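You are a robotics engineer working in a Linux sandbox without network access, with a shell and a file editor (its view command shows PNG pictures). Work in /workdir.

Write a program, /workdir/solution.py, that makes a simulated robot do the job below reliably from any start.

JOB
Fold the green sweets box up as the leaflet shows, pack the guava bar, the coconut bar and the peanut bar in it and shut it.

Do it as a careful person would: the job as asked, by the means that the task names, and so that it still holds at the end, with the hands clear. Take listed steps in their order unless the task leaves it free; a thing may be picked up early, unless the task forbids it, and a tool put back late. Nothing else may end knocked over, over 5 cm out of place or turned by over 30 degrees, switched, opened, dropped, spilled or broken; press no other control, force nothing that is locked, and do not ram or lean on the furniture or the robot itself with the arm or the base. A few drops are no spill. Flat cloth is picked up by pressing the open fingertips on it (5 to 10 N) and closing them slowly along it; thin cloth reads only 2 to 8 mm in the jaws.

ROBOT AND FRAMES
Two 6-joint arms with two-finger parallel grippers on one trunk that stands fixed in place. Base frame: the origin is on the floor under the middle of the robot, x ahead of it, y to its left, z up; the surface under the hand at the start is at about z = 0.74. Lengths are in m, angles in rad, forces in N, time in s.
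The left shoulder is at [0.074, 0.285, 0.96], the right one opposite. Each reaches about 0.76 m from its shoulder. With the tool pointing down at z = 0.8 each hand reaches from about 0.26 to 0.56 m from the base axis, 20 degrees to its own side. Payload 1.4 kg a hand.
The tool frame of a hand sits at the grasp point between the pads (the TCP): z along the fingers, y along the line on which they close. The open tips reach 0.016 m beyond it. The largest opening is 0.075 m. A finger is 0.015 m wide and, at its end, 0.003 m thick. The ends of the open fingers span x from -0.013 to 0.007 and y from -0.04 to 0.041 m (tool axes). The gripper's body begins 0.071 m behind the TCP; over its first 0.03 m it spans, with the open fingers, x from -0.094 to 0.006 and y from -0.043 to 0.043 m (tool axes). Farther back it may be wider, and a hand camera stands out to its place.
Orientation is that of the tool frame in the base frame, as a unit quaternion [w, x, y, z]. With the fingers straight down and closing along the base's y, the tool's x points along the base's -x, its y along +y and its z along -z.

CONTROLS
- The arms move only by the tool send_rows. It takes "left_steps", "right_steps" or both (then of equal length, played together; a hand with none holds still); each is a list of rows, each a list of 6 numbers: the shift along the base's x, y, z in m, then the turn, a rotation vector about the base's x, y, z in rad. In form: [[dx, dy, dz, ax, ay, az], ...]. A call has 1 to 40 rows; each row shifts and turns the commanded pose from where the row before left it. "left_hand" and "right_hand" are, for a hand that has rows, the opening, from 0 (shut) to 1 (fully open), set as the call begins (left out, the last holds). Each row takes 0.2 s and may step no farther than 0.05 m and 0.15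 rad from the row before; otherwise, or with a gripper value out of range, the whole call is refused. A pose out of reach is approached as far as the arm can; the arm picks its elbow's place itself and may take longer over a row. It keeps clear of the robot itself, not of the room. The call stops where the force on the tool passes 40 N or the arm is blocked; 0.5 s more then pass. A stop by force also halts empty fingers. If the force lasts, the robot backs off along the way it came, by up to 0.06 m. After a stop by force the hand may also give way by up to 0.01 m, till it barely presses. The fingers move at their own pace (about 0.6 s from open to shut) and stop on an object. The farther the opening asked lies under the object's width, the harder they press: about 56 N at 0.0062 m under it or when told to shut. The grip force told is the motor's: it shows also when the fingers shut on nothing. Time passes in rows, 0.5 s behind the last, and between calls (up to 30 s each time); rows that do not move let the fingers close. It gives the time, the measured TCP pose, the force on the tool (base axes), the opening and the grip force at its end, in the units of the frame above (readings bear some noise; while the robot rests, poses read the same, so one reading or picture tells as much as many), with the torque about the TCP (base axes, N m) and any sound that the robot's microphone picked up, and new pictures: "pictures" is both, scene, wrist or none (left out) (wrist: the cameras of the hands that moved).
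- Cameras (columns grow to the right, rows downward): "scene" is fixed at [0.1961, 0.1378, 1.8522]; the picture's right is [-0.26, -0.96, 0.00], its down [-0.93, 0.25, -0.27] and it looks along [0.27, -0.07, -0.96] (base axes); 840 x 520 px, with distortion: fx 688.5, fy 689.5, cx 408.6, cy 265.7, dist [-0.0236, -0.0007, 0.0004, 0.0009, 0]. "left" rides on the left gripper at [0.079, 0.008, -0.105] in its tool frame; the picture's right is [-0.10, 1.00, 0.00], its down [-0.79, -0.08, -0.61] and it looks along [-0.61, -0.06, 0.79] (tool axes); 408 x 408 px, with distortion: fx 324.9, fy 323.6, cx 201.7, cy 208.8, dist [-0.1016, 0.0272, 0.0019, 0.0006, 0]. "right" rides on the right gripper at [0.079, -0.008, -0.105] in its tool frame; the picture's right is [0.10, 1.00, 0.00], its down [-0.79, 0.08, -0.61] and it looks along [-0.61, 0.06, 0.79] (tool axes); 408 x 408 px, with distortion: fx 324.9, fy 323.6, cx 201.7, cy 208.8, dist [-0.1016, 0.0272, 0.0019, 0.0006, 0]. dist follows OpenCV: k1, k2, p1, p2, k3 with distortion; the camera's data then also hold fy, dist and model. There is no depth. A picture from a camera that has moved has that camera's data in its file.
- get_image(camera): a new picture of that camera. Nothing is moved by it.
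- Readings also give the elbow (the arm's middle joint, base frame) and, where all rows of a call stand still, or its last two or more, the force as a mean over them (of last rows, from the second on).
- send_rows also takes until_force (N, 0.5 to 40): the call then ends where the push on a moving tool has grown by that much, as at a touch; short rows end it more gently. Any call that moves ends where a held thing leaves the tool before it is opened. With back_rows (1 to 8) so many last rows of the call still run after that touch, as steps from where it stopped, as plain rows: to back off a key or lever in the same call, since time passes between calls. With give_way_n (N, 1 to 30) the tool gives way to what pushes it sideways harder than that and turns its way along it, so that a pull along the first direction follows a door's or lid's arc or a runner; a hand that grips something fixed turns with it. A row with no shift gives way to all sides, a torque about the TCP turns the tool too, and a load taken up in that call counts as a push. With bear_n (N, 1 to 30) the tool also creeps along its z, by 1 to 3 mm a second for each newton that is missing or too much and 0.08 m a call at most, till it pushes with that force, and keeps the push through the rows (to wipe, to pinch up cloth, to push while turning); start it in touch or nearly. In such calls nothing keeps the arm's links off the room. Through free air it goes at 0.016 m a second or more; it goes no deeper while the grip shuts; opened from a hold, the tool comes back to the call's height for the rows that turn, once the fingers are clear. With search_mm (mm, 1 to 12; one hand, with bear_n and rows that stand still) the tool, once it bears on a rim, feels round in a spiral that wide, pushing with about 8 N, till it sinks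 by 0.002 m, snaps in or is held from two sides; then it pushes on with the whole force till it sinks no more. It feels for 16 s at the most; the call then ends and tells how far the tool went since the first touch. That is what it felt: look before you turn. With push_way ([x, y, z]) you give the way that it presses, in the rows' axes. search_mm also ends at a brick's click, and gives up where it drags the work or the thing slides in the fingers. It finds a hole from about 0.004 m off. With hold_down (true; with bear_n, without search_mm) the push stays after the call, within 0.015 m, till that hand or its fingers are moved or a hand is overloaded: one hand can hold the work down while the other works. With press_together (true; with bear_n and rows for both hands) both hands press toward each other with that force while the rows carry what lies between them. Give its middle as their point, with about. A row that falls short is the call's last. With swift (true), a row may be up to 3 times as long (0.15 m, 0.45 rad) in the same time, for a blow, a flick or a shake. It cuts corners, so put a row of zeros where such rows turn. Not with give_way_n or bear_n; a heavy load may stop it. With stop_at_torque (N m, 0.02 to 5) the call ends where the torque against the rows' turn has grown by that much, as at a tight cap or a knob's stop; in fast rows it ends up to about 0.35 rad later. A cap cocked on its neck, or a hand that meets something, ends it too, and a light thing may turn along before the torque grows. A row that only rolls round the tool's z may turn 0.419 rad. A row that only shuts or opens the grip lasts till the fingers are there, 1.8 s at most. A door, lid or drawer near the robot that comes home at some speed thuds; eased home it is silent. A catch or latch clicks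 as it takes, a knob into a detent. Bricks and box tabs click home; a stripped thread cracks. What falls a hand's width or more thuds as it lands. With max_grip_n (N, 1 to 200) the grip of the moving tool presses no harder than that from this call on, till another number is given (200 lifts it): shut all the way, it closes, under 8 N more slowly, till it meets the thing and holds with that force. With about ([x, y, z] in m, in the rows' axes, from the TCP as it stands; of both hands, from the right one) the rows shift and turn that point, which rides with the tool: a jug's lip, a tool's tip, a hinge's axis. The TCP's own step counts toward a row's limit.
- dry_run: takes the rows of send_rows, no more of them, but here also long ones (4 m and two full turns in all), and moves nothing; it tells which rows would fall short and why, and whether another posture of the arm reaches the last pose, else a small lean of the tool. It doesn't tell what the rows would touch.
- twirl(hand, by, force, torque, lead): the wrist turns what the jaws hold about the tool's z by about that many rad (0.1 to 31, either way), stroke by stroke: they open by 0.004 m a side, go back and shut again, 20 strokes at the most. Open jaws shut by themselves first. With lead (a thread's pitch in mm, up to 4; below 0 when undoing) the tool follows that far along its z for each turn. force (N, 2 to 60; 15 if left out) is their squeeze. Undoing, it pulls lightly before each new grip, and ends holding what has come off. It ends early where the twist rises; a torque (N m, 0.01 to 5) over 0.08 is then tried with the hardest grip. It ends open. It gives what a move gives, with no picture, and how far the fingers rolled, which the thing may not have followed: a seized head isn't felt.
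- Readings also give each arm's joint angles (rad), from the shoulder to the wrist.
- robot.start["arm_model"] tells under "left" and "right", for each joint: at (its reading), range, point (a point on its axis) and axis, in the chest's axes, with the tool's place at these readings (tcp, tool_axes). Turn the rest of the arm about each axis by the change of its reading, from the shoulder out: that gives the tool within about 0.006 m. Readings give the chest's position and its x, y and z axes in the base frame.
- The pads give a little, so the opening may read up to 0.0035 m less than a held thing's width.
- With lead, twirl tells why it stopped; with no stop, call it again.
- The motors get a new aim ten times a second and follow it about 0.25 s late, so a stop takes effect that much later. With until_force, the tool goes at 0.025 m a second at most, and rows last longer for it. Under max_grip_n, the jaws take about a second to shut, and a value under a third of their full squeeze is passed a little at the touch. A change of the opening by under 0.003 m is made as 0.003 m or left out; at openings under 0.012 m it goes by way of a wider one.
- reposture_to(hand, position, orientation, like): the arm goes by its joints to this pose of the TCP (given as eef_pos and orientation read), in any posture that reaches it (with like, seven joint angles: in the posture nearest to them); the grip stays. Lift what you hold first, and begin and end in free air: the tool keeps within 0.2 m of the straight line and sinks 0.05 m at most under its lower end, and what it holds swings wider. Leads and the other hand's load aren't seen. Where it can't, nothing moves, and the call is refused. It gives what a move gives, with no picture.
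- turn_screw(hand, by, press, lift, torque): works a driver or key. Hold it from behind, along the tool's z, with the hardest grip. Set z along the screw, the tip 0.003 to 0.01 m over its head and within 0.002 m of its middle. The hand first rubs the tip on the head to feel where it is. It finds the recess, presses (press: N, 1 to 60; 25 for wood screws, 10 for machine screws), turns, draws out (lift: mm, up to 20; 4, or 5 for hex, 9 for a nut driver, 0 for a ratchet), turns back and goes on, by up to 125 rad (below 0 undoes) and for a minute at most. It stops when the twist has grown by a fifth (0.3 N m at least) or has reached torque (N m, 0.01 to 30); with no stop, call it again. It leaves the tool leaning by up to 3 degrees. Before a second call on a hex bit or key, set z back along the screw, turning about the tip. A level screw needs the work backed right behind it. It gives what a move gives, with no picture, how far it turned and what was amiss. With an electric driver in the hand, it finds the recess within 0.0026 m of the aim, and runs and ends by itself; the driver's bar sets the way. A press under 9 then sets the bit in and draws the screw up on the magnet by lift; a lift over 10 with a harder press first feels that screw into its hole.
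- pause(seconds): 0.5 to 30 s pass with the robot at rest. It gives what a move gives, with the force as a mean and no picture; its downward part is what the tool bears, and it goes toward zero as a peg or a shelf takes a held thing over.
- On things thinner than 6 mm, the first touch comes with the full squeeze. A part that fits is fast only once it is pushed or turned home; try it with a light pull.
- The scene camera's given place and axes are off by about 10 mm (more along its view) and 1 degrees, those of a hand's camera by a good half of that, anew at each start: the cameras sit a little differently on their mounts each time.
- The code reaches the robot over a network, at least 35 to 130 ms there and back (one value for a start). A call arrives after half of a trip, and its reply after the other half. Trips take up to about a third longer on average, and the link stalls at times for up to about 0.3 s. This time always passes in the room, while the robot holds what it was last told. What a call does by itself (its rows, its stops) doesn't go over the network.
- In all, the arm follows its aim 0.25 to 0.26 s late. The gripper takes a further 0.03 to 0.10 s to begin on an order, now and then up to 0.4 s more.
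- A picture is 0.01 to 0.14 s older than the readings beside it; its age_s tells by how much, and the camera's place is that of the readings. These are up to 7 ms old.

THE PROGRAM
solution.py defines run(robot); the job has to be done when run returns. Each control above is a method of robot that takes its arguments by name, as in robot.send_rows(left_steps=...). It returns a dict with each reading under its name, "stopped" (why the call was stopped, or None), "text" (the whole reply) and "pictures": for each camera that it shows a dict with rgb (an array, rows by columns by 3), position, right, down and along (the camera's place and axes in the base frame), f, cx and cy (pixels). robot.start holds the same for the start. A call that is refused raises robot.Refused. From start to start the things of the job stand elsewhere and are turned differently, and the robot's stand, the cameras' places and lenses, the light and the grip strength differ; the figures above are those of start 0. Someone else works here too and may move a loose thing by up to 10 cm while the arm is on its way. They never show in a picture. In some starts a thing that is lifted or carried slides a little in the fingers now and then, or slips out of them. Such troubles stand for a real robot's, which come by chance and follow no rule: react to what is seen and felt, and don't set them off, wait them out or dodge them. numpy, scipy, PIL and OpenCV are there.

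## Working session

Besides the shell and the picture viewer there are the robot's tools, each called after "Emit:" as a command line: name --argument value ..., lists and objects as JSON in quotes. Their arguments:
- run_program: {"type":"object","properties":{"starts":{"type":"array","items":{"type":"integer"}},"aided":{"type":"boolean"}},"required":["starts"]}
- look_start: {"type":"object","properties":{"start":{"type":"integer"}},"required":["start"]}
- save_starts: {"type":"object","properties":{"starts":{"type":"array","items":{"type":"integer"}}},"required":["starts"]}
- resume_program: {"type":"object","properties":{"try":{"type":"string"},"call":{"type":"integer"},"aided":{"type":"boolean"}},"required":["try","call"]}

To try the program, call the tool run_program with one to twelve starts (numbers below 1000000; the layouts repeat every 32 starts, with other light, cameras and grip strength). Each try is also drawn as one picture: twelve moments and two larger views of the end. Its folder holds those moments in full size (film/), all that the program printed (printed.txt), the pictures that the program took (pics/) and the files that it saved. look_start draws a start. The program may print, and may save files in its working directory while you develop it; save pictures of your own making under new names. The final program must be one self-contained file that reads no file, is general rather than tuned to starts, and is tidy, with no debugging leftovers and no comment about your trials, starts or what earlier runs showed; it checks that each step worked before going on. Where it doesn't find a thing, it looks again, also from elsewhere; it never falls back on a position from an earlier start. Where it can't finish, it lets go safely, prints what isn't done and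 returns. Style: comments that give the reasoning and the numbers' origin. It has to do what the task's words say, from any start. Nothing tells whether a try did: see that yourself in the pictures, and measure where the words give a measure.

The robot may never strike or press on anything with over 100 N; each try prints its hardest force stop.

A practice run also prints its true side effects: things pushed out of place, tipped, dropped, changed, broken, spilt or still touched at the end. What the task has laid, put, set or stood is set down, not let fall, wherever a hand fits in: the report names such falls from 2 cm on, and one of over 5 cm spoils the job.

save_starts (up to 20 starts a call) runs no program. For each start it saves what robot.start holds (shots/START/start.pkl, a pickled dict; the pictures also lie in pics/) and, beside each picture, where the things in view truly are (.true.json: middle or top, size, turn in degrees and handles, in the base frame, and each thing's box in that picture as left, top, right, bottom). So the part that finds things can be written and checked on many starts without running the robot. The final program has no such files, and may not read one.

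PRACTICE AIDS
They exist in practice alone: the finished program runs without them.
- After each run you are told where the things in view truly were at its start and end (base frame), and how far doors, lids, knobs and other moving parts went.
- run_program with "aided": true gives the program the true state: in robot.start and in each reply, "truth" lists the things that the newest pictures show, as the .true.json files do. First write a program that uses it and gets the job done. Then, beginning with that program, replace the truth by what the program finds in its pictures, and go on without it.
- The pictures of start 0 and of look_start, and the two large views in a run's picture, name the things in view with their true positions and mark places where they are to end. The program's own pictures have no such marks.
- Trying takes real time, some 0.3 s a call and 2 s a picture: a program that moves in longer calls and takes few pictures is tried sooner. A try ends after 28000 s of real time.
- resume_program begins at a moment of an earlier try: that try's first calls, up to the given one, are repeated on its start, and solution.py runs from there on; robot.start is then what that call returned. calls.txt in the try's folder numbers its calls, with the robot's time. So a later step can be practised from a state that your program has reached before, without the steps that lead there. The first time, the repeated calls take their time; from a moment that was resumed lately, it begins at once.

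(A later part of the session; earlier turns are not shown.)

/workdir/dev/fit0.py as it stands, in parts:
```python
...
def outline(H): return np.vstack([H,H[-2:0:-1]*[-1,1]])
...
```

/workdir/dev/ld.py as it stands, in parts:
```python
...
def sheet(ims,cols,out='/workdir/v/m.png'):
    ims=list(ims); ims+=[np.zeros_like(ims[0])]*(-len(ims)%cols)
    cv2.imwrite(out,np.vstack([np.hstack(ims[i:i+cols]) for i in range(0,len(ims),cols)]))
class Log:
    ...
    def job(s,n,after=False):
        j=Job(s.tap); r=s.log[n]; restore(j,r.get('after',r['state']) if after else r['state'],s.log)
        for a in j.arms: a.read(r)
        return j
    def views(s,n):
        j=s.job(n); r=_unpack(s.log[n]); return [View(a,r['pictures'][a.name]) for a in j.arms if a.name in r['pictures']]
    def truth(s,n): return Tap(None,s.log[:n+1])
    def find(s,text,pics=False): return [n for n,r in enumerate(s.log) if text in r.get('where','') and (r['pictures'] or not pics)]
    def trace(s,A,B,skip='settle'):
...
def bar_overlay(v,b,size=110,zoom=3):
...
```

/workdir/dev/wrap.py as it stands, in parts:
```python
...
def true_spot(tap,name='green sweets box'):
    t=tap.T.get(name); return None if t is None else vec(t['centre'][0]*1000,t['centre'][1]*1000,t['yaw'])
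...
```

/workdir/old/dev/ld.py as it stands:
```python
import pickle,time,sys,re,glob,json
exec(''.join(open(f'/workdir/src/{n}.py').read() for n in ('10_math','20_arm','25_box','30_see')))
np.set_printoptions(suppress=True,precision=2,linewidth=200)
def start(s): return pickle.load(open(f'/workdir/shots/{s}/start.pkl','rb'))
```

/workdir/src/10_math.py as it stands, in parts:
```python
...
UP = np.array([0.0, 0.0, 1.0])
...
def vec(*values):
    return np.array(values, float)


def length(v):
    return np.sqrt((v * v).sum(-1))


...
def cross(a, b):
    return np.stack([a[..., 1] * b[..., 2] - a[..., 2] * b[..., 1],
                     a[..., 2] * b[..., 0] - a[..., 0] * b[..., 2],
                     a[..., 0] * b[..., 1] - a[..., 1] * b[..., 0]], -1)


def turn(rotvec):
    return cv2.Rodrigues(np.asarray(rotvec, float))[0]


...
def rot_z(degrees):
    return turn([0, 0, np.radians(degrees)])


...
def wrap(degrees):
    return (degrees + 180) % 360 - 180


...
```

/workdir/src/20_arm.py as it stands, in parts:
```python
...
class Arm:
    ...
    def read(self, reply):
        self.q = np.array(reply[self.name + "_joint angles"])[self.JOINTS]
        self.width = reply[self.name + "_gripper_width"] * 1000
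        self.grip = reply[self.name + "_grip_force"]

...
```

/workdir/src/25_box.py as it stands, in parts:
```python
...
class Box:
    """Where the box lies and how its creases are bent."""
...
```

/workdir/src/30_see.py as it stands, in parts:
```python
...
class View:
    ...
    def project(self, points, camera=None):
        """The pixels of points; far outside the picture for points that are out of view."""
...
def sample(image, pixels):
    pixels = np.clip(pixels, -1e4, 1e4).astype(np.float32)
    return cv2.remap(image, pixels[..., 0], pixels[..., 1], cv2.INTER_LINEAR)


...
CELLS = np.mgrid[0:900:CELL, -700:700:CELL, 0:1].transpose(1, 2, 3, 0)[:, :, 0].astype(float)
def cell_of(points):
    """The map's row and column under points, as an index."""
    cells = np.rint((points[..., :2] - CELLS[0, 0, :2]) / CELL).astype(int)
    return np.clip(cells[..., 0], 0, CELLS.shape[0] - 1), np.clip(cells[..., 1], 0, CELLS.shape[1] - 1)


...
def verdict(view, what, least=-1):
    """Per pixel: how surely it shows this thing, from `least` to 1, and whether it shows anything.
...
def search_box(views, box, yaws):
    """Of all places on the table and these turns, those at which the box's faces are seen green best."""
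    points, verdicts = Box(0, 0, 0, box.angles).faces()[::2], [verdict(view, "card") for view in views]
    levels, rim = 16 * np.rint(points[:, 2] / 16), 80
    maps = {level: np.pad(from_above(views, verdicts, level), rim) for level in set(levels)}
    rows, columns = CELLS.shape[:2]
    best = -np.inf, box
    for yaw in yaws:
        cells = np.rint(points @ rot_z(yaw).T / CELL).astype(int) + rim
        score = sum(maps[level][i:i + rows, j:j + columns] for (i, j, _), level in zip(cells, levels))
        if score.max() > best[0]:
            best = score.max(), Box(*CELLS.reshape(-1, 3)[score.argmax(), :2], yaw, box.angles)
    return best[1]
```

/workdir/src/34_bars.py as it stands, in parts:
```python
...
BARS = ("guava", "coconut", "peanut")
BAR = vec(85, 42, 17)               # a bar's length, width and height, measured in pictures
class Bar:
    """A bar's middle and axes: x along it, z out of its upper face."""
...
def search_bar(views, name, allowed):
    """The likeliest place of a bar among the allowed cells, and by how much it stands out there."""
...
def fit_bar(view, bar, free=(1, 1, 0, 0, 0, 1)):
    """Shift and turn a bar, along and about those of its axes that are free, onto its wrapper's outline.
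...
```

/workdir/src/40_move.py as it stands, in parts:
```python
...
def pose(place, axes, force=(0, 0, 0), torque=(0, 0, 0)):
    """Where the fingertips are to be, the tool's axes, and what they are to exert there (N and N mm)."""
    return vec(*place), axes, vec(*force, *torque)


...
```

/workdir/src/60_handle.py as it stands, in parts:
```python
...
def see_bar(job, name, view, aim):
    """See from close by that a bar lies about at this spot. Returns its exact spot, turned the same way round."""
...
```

```bash
cd /workdir; cat src/34_bars.py; dev/x <<'E'
L=Log('066_start72')
ns=[n for n in L.find('pick_up',True) if n>364][:4]; print(ns,[L.log[n]['where'] for n in ns])
ims=[]
for n in ns[:3]:
    j=L.job(n); v=L.views(n)[0]; aim=j.bars['coconut'].spot
    print(aim,j.table.support[cell_of(aim)],true_spot(L.truth(n),'coconut bar'))
    near = (length(CELLS - aim * (1, 1, 0)) < 40) & (j.table.support > 10)
    b0=search_bar([v],'coconut',near)[0]; b,sh=fit_bar(v,b0); print(b0.spot,b.spot,sh)
    ims.append(cv2.resize(np.hstack([v.picture['rgb'][...,::-1],cv2.resize(bar_overlay(v,b,150),(816,408))]),None,fx=1,fy=1))
sheet(ims,1)
E
```

```text
# ---------------------------------------------------------------- seeing the bars

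BARS = ("guava", "coconut", "peanut")
BAR = vec(85, 42, 17)               # a bar's length, width and height, measured in pictures


class Bar:
    """A bar's middle and axes: x along it, z out of its upper face."""

    def __init__(self, name, place, axes):
        self.name, self.place, self.axes = name, place, axes

    @property
    def spot(self):
        return vec(*self.place[:2], heading(self.axes[:, 0]))

    def points(self):
        """Points all through the bar."""
        return (np.mgrid[-1:1:23j, -1:1:12j, -1:1:2j].reshape(3, -1).T * BAR / 2) @ self.axes.T + self.place


def search_bar(views, name, allowed):
    """The likeliest place of a bar among the allowed cells, and by how much it stands out there."""
    votes = from_above(views, [verdict(view, name, -2) + np.float32((2, 0)) for view in views], BAR[2])
    square = np.mgrid[-16:17, -16:17, 0:1].transpose(1, 2, 3, 0)[:, :, 0] * CELL
    best = None, -np.inf
    for yaw in range(-90, 90, 6):
        beyond = (np.abs(square @ rot_z(yaw)) - BAR / 2).max(2)
        face, ring = beyond < 0, (beyond > 3) & (beyond < 15)
        score = np.where(allowed, cv2.filter2D(votes, -1, face / face.sum() - ring / ring.sum()), -3)
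        if score.max() > best[1]:
            best = Bar(name, CELLS.reshape(-1, 3)[score.argmax()] + UP * BAR[2] / 2, rot_z(yaw)), score.max()
    return best


def fit_bar(view, bar, free=(1, 1, 0, 0, 0, 1)):
    """Shift and turn a bar, along and about those of its axes that are free, onto its wrapper's outline.

    Returns the bar, and whether it shows there: at least two edges must, and all in view but one (shade may hide it).
    """
    # Shade tints the white wrapper like the table, but the table beside it still more: so compare the two.
    image, camera = verdict(view, bar.name, -6 if bar.name == "coconut" else -1), view.camera
    image[..., 0] = cv2.morphologyEx(image.prod(2), cv2.MORPH_CLOSE, np.ones((5, 5)))     # without the print
    outs = np.array([(1, 0, 0), (-1, 0, 0), (0, 1, 0), (0, -1, 0)])[:, None]
    rim = (outs + cross(outs, UP) * np.linspace(-0.8, 0.8, 12)[:, None] + UP) * BAR / 2
    bands = outs * vec(0.8, 1.6, 2.5, 4, 6, 9)[:, None, None, None]

    def moved(x):
        change = np.zeros(6)
        change[np.flatnonzero(free)] = x
        return Bar(bar.name, bar.place + bar.axes @ change[:3], bar.axes @ turn(change[3:] / 40))

    def contrast(x):
        # Inside lies the upper face. Outside begins at the foot of the sides that face the camera.
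        trial = moved(x)
        facing = (((camera[0] - trial.place) @ trial.axes - rim) * outs).sum(2) > 0
        points = np.array([rim - bands, rim + bands - facing[..., None] * UP * BAR[2]])
        pixels = view.project(points @ trial.axes.T + trial.place, camera)
        inside, outside = sample(image, pixels.reshape(12, -1, 2)).reshape(2, 6, 4, 12, 2)
        return np.clip((inside - outside)[..., 0] / 2, -1, 1), np.minimum(inside, outside)[..., 1]

    x = np.zeros(sum(free))
    for size in (6, 2):
        options = {"initial_simplex": x + size * np.eye(len(x) + 1, len(x)), "xatol": 0.1, "fatol": 1}
        x = minimize(lambda x: -contrast(x)[0].sum(), x, method="Nelder-Mead", options=options).x
    clear, shown = (part[2:].mean(0) for part in contrast(x))
    in_view = shown.sum(1) > 5
    edges = (clear * shown).sum(1)[in_view] / shown.sum(1)[in_view]
    return moved(x), sum(edges > 0.3) >= max(2, len(edges) - 1)


[371, 375, 394, 399] ['pick_up:12 pack:4', 'pick_up:15 pack:4', 'pick_up:12 pack:4', 'pick_up:15 pack:4']
[ 264. -316.  -90.] 76.0 [ 276. -314.   89.]
[ 264. -312.  -90.] [ 267.4 -314.3  -92.6] True
[ 267.4 -314.3  -92.6] 80.0 [ 276. -314.   89.]
[ 244. -296.    0.] [ 247.1 -293.8   -0.1] True
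[ 264. -312.  -90.] 76.0 [ 276. -314.   89.]
[ 264. -316.  -90.] [ 265.7 -327.2  -93.8] True
```

View /workdir/v/m.png

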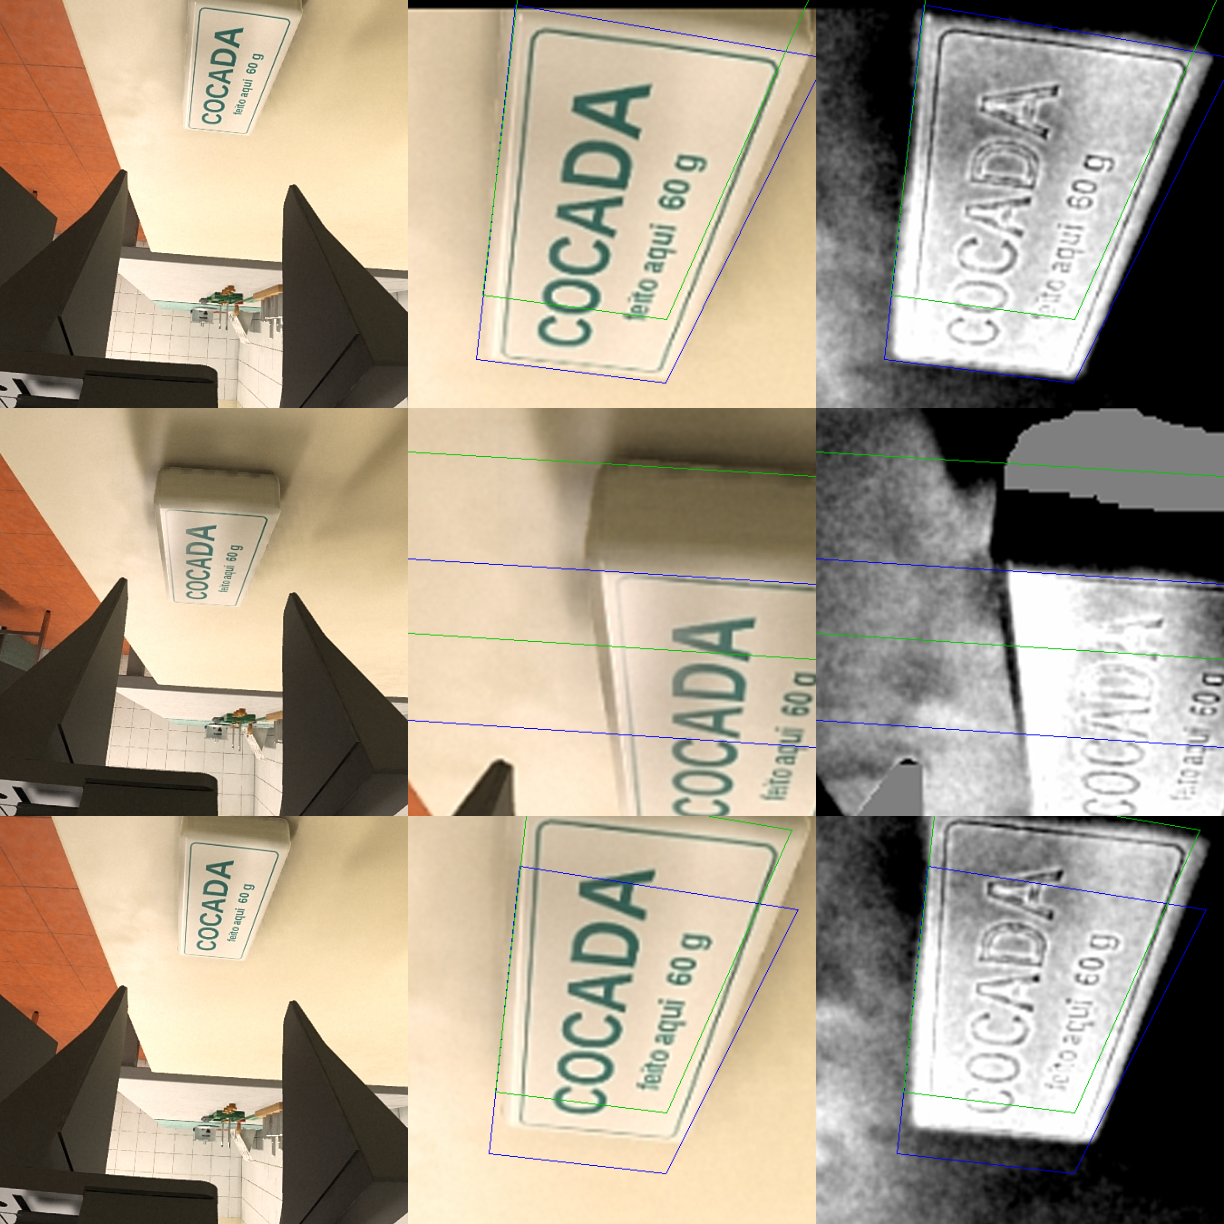

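```bash
cd /workdir; cat > dev/barset.py <<'E'
# collects all close looks at bars
exec(open('/workdir/dev/ld.py').read())
out=[]
for d in sorted(glob.glob('runs/06[1-9]*/log.pkl')+glob.glob('runs/0[7-9]*/log.pkl')):
    try: L=Log(d.split('/')[1])
    except Exception: continue
    if not L.log[-1].get('truth') and not L.log[0].get('truth'): continue
    for n,r in enumerate(L.log):
        w=r.get('where','')
        if r['pictures'] and w.split(':')[0] in ('pick_up','park','draw_nearer'):
            j=L.job(n); v=L.views(n)[0]; T=L.truth(n); hp=v.arm.pose()[0]
            name=min(j.bars,key=lambda k:length((j.bars[k].place-hp)[:2]))
            aim=j.bars[name].spot
            if w.startswith('park'): aim=vec(*v.arm.pose(v.arm.goal)[0][:2],0); 
            shown=[t for t in r.get('truth',[]) if t['name']==name+' bar']
            m=next((k for k in range(n,min(n+25,len(L.log))) if any(t['name']==name+' bar' for t in L.log[k].get('truth',[])) and L.log[k]['pictures']),n)
            t=true_spot(L.truth(m),name+' bar')
            dd=j.box.spot-true_spot(T)
            if w.startswith('park'): name=min(BARS,key=lambda k:length((true_spot(T,k+' bar')-aim)[:2])); t=true_spot(T,name+' bar')
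            v.tints; v.camera
            out.append(dict(run=d[5:-8],n=n,name=name,aim=aim,true=t+dd*(1,1,0),view=v,support=j.table.support,w=w.split()[0]))
pickle.dump(out,open('/tmp/barset.pkl','wb')); print(len(out))
E
sed -n 1,58p src/30_see.py; OPENBLAS_NUM_THREADS=1 python dev/barset.py
```

```text
# ---------------------------------------------------------------- seeing the box

class View:
    """A hand camera's picture, with the arm's readings of that moment."""

    def __init__(self, arm, picture):
        self.arm, self.q, self.picture = arm, arm.q.copy(), picture

    @property
    def camera(self):
        return self.arm.camera(self.q)

    def project(self, points, camera=None):
        """The pixels of points; far outside the picture for points that are out of view."""
        place, axes = camera or self.camera
        local, lens = (points - place) @ axes, self.picture
        x, y = (local[..., i] / np.maximum(local[..., 2], 1) for i in (0, 1))
        k1, k2, p1, p2, k3 = lens["dist"]
        r = np.minimum(x * x + y * y, 2.0)
        gain = 1 + r * (k1 + r * (k2 + r * k3))
        u = lens["f"] * (x * gain + 2 * p1 * x * y + p2 * (r + 2 * x * x)) + lens["cx"]
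        v = lens["fy"] * (y * gain + p1 * (r + 2 * y * y) + 2 * p2 * x * y) + lens["cy"]
        return np.stack([u, v], -1)

    @cached_property
    def tints(self):
        """Per pixel: green less red; green over red and blue over green, as shares; 1 if it shows anything.

        The table's colour counts as white, which takes out the camera's cast and brightness, and shade
        does not change the shares. Wide dark grey patches show nothing: they are the grippers.
        """
        colours = cv2.GaussianBlur(self.picture["rgb"] / self.arm.table_colour, (0, 0), 0.6)
        red, green, blue = colours.transpose(2, 0, 1)
        greenness, blueness = (green - red) / (green + red + 0.06), (blue - green) / (blue + green + 0.06)
        dark = ((colours.max(2) < 0.5) & (np.abs(greenness) < GREEN) & (blueness > -0.25)).astype(np.uint8)
        dark = cv2.dilate(cv2.morphologyEx(dark, cv2.MORPH_OPEN, np.ones((7, 7))), np.ones((3, 3)))
        return np.dstack([green - red, greenness, blueness, 1 - dark])


GREEN = 0.12                        # the card's greenness is 0.2 or more, the table's 0


def sample(image, pixels):
    pixels = np.clip(pixels, -1e4, 1e4).astype(np.float32)
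    return cv2.remap(image, pixels[..., 0], pixels[..., 1], cv2.INTER_LINEAR)


def table_colour(views):
    """The table's colour: it fills most of the pictures' upper part, above the fingers."""
    rgb = np.array([view.picture["rgb"][:160:4, ::4] for view in views], np.float32).reshape(-1, 3)
    return np.median(rgb[(rgb[:, 0] > 0.9 * rgb[:, 1]) & (rgb[:, 0] < 1.35 * rgb[:, 1])], axis=0)


def match_borders(view, tints, camera, box, reach):
    """Look across each border that the box should show for the end of the green, within `reach` pixels.

    Returns points, ways outward, panels, pixels per mm, and how many pixels outward the border is seen
    (NaN where it is missing).
408
```

```bash
cd /workdir; cat > dev/bartest.py <<'E'
exec(open('/workdir/dev/ld.py').read())
S=pickle.load(open('/tmp/barset.pkl','rb'))
class J: pass
def test(names=BARS,show=True):
    res=[]
    for s in S:
        if s['name'] not in names: continue
        j=J(); j.table=J(); j.table.support=s['support']; j.bars={}
        off=s['true']-s['aim']; moved=length(off[:2])>25 or abs(wrap(2*off[2])/2)>15
        try: e=see_bar(j,s['name'],s['view'],s['aim'])-s['true']; e=vec(*(e*(1,1,0)@rot_z(s['true'][2]))[:2],wrap(2*e[2])/2)
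        except Trouble: e=None
        res.append((s,moved,e))
        if show and ((e is None)!=moved or (e is not None and (abs(e[0])>14 or abs(e[1])>9 or abs(e[2])>6))): print(s['run'],s['n'],s['w'],s['name'],'moved' if moved else '',off[:2].round(),None if e is None else e.round())
    for name in names:
        E=np.array([e for s,m,e in res if s['name']==name and e is not None]); print(name,len(E),'rms',np.sqrt((E**2).mean(0)).round(1),'rejects',sum(e is None for s,m,e in res if s['name']==name),'moved',sum(m for s,m,e in res if s['name']==name))
    return res
E
dev/x <<'E'
exec(open('dev/bartest.py').read()); t=time.time(); test(); print(time.time()-t)
E
```

```text
061_start11 471 draw_nearer:11 coconut  [-9. -3.] [  4. -16.  -1.]
061_start14 343 pick_up:12 coconut  [12.  4.] [14.  2. -2.]
061_start15 429 pick_up:12 guava  [12.  0.] [-15.   2.   1.]
061_start15 434 pick_up:15 guava  [15. -2.] [-17.   2.  -0.]
063_start51 15 pick_up:12 coconut  [13.  4.] [-2. 12. -1.]
063_start51 21 pick_up:15 coconut  [12.  1.] [-3. 11. -1.]
063_start51 31 park:10 coconut  [15.  2.] [-14.  -3.  -2.]
063_start51 348 pick_up:12 coconut  [18.  2.] [-18.  -2.  -2.]
063_start51 352 pick_up:15 coconut  [18.  2.] [-18.  -1.  -2.]
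063_start51 362 park:10 coconut  [17.  0.] [-16.   0.  -2.]
063_start51 363 pick_up:12 coconut  [16.  1.] [-17.  -1.  -2.]
063_start51 366 pick_up:15 coconut  [17.  1.] [-19.   1.  -2.]
063_start53 30 park:10 coconut  [3. 9.] [-1.  9. -0.]
064_start45 416 pick_up:15 peanut  [  5. -10.] [14. -0. -0.]
064_start55 381 pick_up:12 peanut  [13. -3.] [-14.   5.   1.]
064_start55 384 pick_up:15 peanut  [14. -5.] [-17.   5.   1.]
064_start58 313 pick_up:12 guava  [18. -5.] [-16.  12.   1.]
064_start58 315 pick_up:15 guava  [19. -5.] [-18.  12.   2.]
064_start58 384 pick_up:12 peanut  [18. -9.] [  6. -15.   2.]
064_start58 386 pick_up:15 peanut  [14. -8.] [ 11. -15.   1.]
065_start71 336 pick_up:12 guava  [23. -2.] [22. 10.  2.]
065_start71 341 pick_up:15 guava  [23. -9.] [26.  9.  2.]
065_start71 389 pick_up:12 peanut  [18.  1.] [-20.   3.   2.]
065_start71 392 pick_up:15 peanut  [20. -4.] [-20.   3.   1.]
066_start72 375 pick_up:15 coconut  [-0.  5.] None
066_start72 394 pick_up:12 coconut  [4. 2.] [-17.   2.  -3.]
066_start72 399 pick_up:15 coconut  [ 2. 17.] None
066_start72 420 pick_up:15 coconut  [1. 5.] None
066_start72 442 pick_up:15 coconut  [1. 5.] None
066_start72 466 pick_up:15 coconut  [1. 5.] None
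066_start72 488 pick_up:15 coconut  [1. 5.] None
066_start73 293 pick_up:12 guava  [17. -2.] [17. -3.  2.]
066_start73 297 pick_up:15 guava  [17. -4.] [16. -2.  2.]
066_start73 343 pick_up:12 peanut  [17. -6.] [18. -6.  2.]
066_start73 346 pick_up:15 peanut  [16. -8.] [19. -7.  1.]
066_start80 30 park:10 coconut  [-10.   6.] [16. -5.  2.]
066_start80 32 pick_up:12 peanut  [12. -2.] [  4. -10.   2.]
066_start80 37 pick_up:15 peanut  [10. -1.] [ 3. -9.  2.]
066_start80 323 pick_up:12 guava  [19. -4.] [-12.  17.   2.]
066_start80 325 pick_up:15 guava  [20. -6.] [-15.  15.   1.]
066_start80 376 pick_up:12 peanut  [18. -7.] [17. -6.  2.]
066_start80 380 pick_up:15 peanut  [17. -7.] [27. -6.  0.]
066_start82 15 pick_up:12 coconut  [7. 3.] [-3. -9. -1.]
066_start82 19 pick_up:15 coconut  [10.  0.] [-2. -9. -0.]
guava 129 rms [7.6 4.6 1.1] rejects 2 moved 2
coconut 150 rms [7.1 3.7 1.1] rejects 11 moved 5
peanut 114 rms [7.9 4.8 1.2] rejects 2 moved 2
563.7843716144562
```

```bash
cd /workdir; python - <<'E'
s=open('dev/barset.py').read()
s=s.replace("true=t+dd*(1,1,0)","true=vec(*(j.box.place+rot_z(wrap(dd[2]))@((t-true_spot(T))*(1,1,0)))[:2],t[2]+wrap(dd[2]))")
open('dev/barset.py','w').write(s)
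E
OPENBLAS_NUM_THREADS=1 python dev/barset.py
python - <<'E'
p='/workdir/src/34_bars.py'; s=open(p).read()
a=s.index('def fit_bar')
s=s[:a]+'''def fit_bar(view, bar):
    """Shift and turn a bar onto its wrapper's outline.

    Returns the bar, and whether it shows there: at least two edges must, and all in view but one (shade may hide it).
    """
    # Shade and glare tint the white wrapper and the table alike: so compare the two across each edge.
    image, camera = verdict(view, bar.name, -6 if bar.name == "coconut" else -1), view.camera
    image[..., 0] = cv2.morphologyEx(image.prod(2), cv2.MORPH_CLOSE, np.ones((5, 5)))     # without the print
    outs = np.array([(1, 0, 0), (-1, 0, 0), (0, 1, 0), (0, -1, 0)])[:, None]
    rim = (outs + cross(outs, UP) * np.linspace(-0.8, 0.8, 12)[:, None] + UP) * BAR / 2
    bands = outs * vec(0.8, 1.6, 2.5, 4, 6, 9)[:, None, None, None]

    def moved(x):
        return Bar(bar.name, bar.place + bar.axes @ vec(*x[:2], 0), bar.axes @ turn(UP * x[2] / 40))

    def contrast(x):
        """For each band, edge and point along it: the contrast, and whether it is in view."""
        # Inside lies the upper face. Outside begins at the foot of the sides that face the camera.
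        trial = moved(x)
        facing = (((camera[0] - trial.place) @ trial.axes - rim) * outs).sum(2) > 0
        points = np.array([rim - bands, rim + bands - facing[..., None] * UP * BAR[2]])
        pixels = view.project(points @ trial.axes.T + trial.place, camera)
        inside, outside = sample(image, pixels.reshape(12, -1, 2)).reshape(2, 6, 4, 12, 2)
        return np.clip((inside - outside)[..., 0] / 2, -1, 1), np.minimum(inside, outside)[..., 1]

    def cost(x):
        # What is out of view counts as nearly right, or the bar would be drawn into the picture.
        clear, shown = contrast(x)
        return ((0.8 - clear) * shown).sum()

    x = np.zeros(3)
    for size in (6, 2):
        options = {"initial_simplex": x + size * np.eye(4, 3), "xatol": 0.1, "fatol": 1}
        x = minimize(cost, x, method="Nelder-Mead", options=options).x
    clear, shown = (part[2:].mean(0) for part in contrast(x))
    in_view = shown.sum(1) > 5
    edges = (clear * shown).sum(1)[in_view] / shown.sum(1)[in_view]
    return moved(x), sum(edges > 0.3) >= max(2, len(edges) - 1)


'''
s=s.replace('def search_bar(views, name, allowed):','def search_bar(views, name, allowed, yaws=range(-90, 90, 6)):').replace('for yaw in range(-90, 90, 6):','for yaw in yaws:')
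s=s.replace('among the allowed cells, and by how much','among the allowed cells and turns, and by how much')
open(p,'w').write(s)
E
dev/e <<'E'
rep('search_bar([view], name, near)[0])','search_bar([view], name, near, aim[2] + np.arange(-12, 13, 6))[0])')
E
dev/x <<'E'
exec(open('dev/bartest.py').read()); t=time.time(); test(); print(time.time()-t)
E
```

```text
408
061_start1 33 pick_up:15 peanut  [  5. -10.] [15. -1. -0.]
061_start1 55 pick_up:15 peanut  [ 2. -6.] [14. -0.  0.]
061_start11 471 draw_nearer:11 coconut  [-10.  -3.] [  3. -16.   0.]
061_start15 429 pick_up:12 guava  [11.  0.] [-14.   2.   0.]
061_start15 434 pick_up:15 guava  [14. -2.] [-16.   1.  -2.]
063_start35 411 pick_up:12 peanut  [ 9. -4.] [14. -5.  1.]
063_start35 414 pick_up:15 peanut  [14. -5.] [14. -4. -0.]
063_start51 391 pick_up:15 peanut  [10. -4.] [-14.   4.  -1.]
064_start45 416 pick_up:15 peanut  [  8. -11.] [16.  2.  0.]
064_start49 334 pick_up:12 guava  [14. -3.] [  6. -10.   0.]
064_start49 395 pick_up:15 peanut  [  5. -10.] [-14.  -6.  -2.]
065_start66 371 pick_up:12 guava  [14. -4.] [-16.   4.  -0.]
065_start66 375 pick_up:15 guava  [16. -4.] [-19.   5.   0.]
065_start66 423 pick_up:12 peanut  [10. -4.] [-15.   4.   1.]
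065_start66 427 pick_up:15 peanut  [15. -4.] [-16.   1.  -3.]
065_start71 341 pick_up:15 guava  [12. -8.] [18.  2.  0.]
066_start80 323 pick_up:12 guava  [ 6. -4.] [-0.  9.  0.]
guava 129 rms [6.9 3.9 0.6] rejects 2 moved 2
coconut 156 rms [3.8 2.9 0.7] rejects 5 moved 5
peanut 114 rms [7.4 3.3 0.9] rejects 2 moved 2
147.0803928375244
```

```bash
cd /workdir; dev/x <<'E'
R={}
for d in sorted(glob.glob('runs/06[3-9]*/log.pkl')):
    L=Log(d.split('/')[1])
    for n in L.find('put_down:7 pack'):
        j=L.job(n-2); name=next(a.carries for a in j.arms if a.carries); arm=next(a for a in j.arms if a.carries)
        T=L.truth(n+1); b=Box(*true_spot(T)); t=T.T[name+' bar']
        p=(np.array(t['centre'])*1000-[0,0,740]-b.place)@b.axes
        h=(arm.pose()[0]-j.box.place)@j.box.axes
        R.setdefault(name,[]).append((*p[:2],*(p-h)[:2]))
print({k:T.T[k+' bar'].get('size') for k in BARS})
for k,v in R.items():
    v=np.array(v); print(k,'x',v[:,0].round().astype(int),'\n  y',v[:,1].round().astype(int),'\n  dy',v[:,3].round().astype(int),v[:,3].mean())
E
```

```text
{'guava': [0.085, 0.042, 0.017], 'coconut': [0.085, 0.042, 0.017], 'peanut': [0.085, 0.042, 0.017]}
guava x [-26 -25 -25 -25 -25 -23 -24 -27 -24 -22 -26 -25 -26 -27 -26 -24 -26 -25 -26 -24 -25 -26] 
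  y [ 4  6  6  8  5  4  2  6  1  3 10 12  1  4  3 13  0  4  8  3  4  6] 
  dy [ 6  8  8  9  7  7  5  8  6  4 12 13  3  8  4 13  3  7 10  4  6  8] 7.223265623603911
coconut x [26 28 26 29 29 28 30 27 28 28 28 28 27 26 28 30 29 28 28 30 29] 
  y [ 1 -2  5 -1  1 -2 -1  1  3 -3  7  1 -1  4  2  5  5  4 -1  3 -7] 
  dy [ 2  2  6  1  4  1  1  3  5  0  7  3  2  7  5  7  7  7  1  5 -3] 3.496076339179346
peanut x [0 5 2 8 5 7 4 2 2 6 4 3 4 1 4 5 4 2 2 3 4] 
  y [ 3  7  9  7 10 12  6 12 11  8  9  9  5  9  8  9  9  7  4 13  4] 
  dy [ 7  9 10  8 11 13  9 13 13  9  9 11  7 12 10  9 10  9  7 16  6] 9.87053611582291
```

```bash
cd /workdir; grep -h "fold ears\|lift " runs/066_start{72,76}/full.txt; dev/x <<'E'
L=Log('066_start76')
a=L.find('fold_ears'); 
import itertools
L.trace(a[0],a[0]+70)
E
```

```text
lift front's e 80 t288 361,21,-177 d-11,4,1 F13
lift tuck's ed 93 t320 360,22,-177 d-12,3,1 T17
fold ears in 164 t504 396,-16,-90 d-11,5,1 F80 B64 RFE98 RBE90
fold ears in 191 t573 400,-17,-91 d-9,3,0 F76 B83 LFE98 LBE62
fold ears in 207 t619 399,-17,-91 d-10,3,0 B63 LBE87
lift front's e 109 t343 384,21,-180 d-6,3,1 F12
lift tuck's ed 120 t373 384,20,180 d-5,3,1 T19
fold ears in 188 t550 426,-17,-84 d-4,5,1 F90 RFE14
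fold ears in 210 t613 427,-18,-84 d-3,4,1 F80 B60 RFE98 RBE90
(638/103) fold ears in 237 t682 426,-19,-84 d-5,3,0 LFE98 LBE90
169 hold_down:2 L -125,-7,29 g -125,-8,28 F -0,0,0 w0 box 413,-23,-91,0,0  
170 hold_down:2 L -126,-8,27 g -125,-8,28 F 0,1,-1 w0  
171 hold_down:3 L -126,-12,3 g -125,-8,1 F -2,-1,22 w0  
172 fold_ears:15 R 144,-106,16 g 142,-102,16 F 1,-1,2 w0  
173 fold_ears:15 R 145,-104,16 g 142,-102,16 F -0,-2,1 w0  
174 settle:11 R 143,-102,17 g 142,-102,16 F 1,0,1 w0  
175 fold_ears:16 R 110,-85,20 g 110,-87,16 F 1,-1,0 w0  
176 fold_ears:17 R 64,-67,17 g 46,-36,22 F 3,-0,1 w0 F108 RFE28 RO-8 RT4 box 417,-22,-89,4,2  
177 fold_ears:20 R 138,-16,26 g 137,-17,24 F -1,1,-0 w0 F90 RFE14 RO-1 box 429,-22,-85,1,0  
178 fold_ears:21 R 187,-14,82 g 187,-17,79 F 0,1,-2 w0  
179 fold_ears:15 R 142,105,19 g 142,105,16 F 1,-3,1 w0  
180 fold_ears:15  
182 settle:11 R 142,106,16 g 142,105,16 F 1,-1,1 w0  
183 fold_ears:16 R 114,86,13 g 110,90,19 F 1,3,-0 w0 RBE-7  
184 fold_ears:17 R 37,60,43 g 46,40,30 F 2,-1,-0 w0 RBE-1  
185 fold_ears:20 R 138,21,32 g 137,21,34 F -2,-2,2 w0  
186 fold_ears:21 R 186,21,88 g 187,21,89 F -0,-0,-2 w0  
187 lift_off:2 L -123,-4,62 g -123,-5,61 F 0,-0,-2 w0  
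188 look:10 L -228,-87,191 g -228,-88,190 F 0,1,-0 w75 R 225,-93,190 g 225,-92,190 F 1,2,1 w75  
189 hold_down:2 L -127,-7,29 g -125,-8,28 F -0,-0,1 w0  
190 hold_down:2 L -127,-7,28 g -125,-8,28 F 1,3,-1 w0  
191 hold_down:3 L -126,-11,3 g -125,-8,1 F -2,-0,21 w0  
192 fold_ears:15 R 143,-107,13 g 142,-101,18 F 0,-1,1 w0  
193 fold_ears:15 R 144,-106,13 g 142,-101,18 F -1,0,-1 w0  
195 settle:11 R 142,-100,19 g 142,-101,18 F 0,-0,-2 w0  
196 fold_ears:16 R 109,-81,22 g 110,-86,19 F 2,-3,1 w0  
197 fold_ears:17 R 41,-46,21 g 46,-34,20 F 1,3,-2 w0 F77 RFE172  
198 fold_ears:20 R 135,-14,24 g 137,-16,21 F -1,3,-1 w0 RFE98  
199 fold_ears:21 R 185,-12,80 g 187,-16,76 F -1,-1,-1 w0  
200 fold_ears:15 R 140,108,23 g 142,105,16 F -1,-4,1 w0  
201 fold_ears:15 R 141,109,23 g 142,105,16 F 0,-1,0 w0 RT1  
204 settle:11 R 142,105,15 g 142,105,16 F 0,-2,-1 w0  
205 fold_ears:16 R 110,93,23 g 110,91,18 F 1,5,-1 w0  
206 fold_ears:17 R 40,61,49 g 46,40,30 F 2,-3,0 w0 B60 RBE158  
207 fold_ears:20 R 136,27,42 g 137,22,35 F -0,-2,1 w0 RBE90  
208 fold_ears:21 R 186,27,96 g 187,22,90 F -1,0,-1 w0 F80  
209 lift_off:2 L -124,-4,63 g -125,-6,61 F 1,1,-3 w0  
210 look:10 L -248,-58,191 g -248,-60,190 F 1,-0,-1 w75 R 202,-111,197 g 202,-116,190 F -0,2,1 w75  
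211 hold_down:2 R 125,-5,35 g 125,-8,28 F 0,0,0 w0  
212 hold_down:2 R 124,-5,34 g 125,-8,28 F 0,1,0 w0  
215 settle:11 R 125,-8,28 g 125,-8,28 F 1,-0,0 w0  
216 hold_down:3 R 126,-10,4 g 125,-8,1 F 1,-2,22 w0  
217 fold_ears:15 L -143,-102,16 g -142,-103,16 F -1,-2,2 w0  
218 fold_ears:15 L -144,-103,15 g -142,-103,16 F -1,-1,1 w0  
221 settle:11 L -142,-103,16 g -142,-103,16 F 0,0,1 w0  
222 fold_ears:16 L -111,-91,16 g -110,-89,16 F -3,-1,1 w0  
223 fold_ears:17 L -43,-51,25 g -46,-38,24 F -1,1,1 w0 F76 LFE172 box 431,-22,-85,0,0  
224 fold_ears:20 L -138,-23,27 g -137,-20,27 F 1,-0,-1 w0 LFE98  
225 fold_ears:21 L -190,-25,82 g -187,-20,82 F 0,0,-1 w0  
226 fold_ears:15 L -141,106,17 g -142,107,16 F -0,-4,2 w0  
227 fold_ears:15 L -141,108,17 g -142,107,16 F -0,1,-1 w0  
231 settle:11 L -142,107,17 g -142,107,16 F -0,-3,0 w0  
232 fold_ears:16 L -111,91,15 g -110,93,16 F 1,3,-2 w0  
233 fold_ears:17 L -42,58,42 g -46,47,33 F -2,-1,1 w0 LBE159  
234 fold_ears:20 L -138,30,42 g -137,30,41 F 1,1,-1 w0 LBE90  
235 fold_ears:21 L -188,30,99 g -187,30,96 F 0,-1,-1 w0  
236 lift_off:2 R 122,-2,62 g 123,-6,61 F 1,-1,-2 w0  
237 look:10 L -249,-66,193 g -248,-64,190 F -1,2,0 w75 R 202,-109,192 g 202,-112,190 F -0,1,1 w75  
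238 pinch:3 L -122,-69,135 g -120,-67,134 F 0,-1,1 w45  
239 pinch:4 L -81,-68,92 g -77,-67,91 F -0,-0,1 w45  
```

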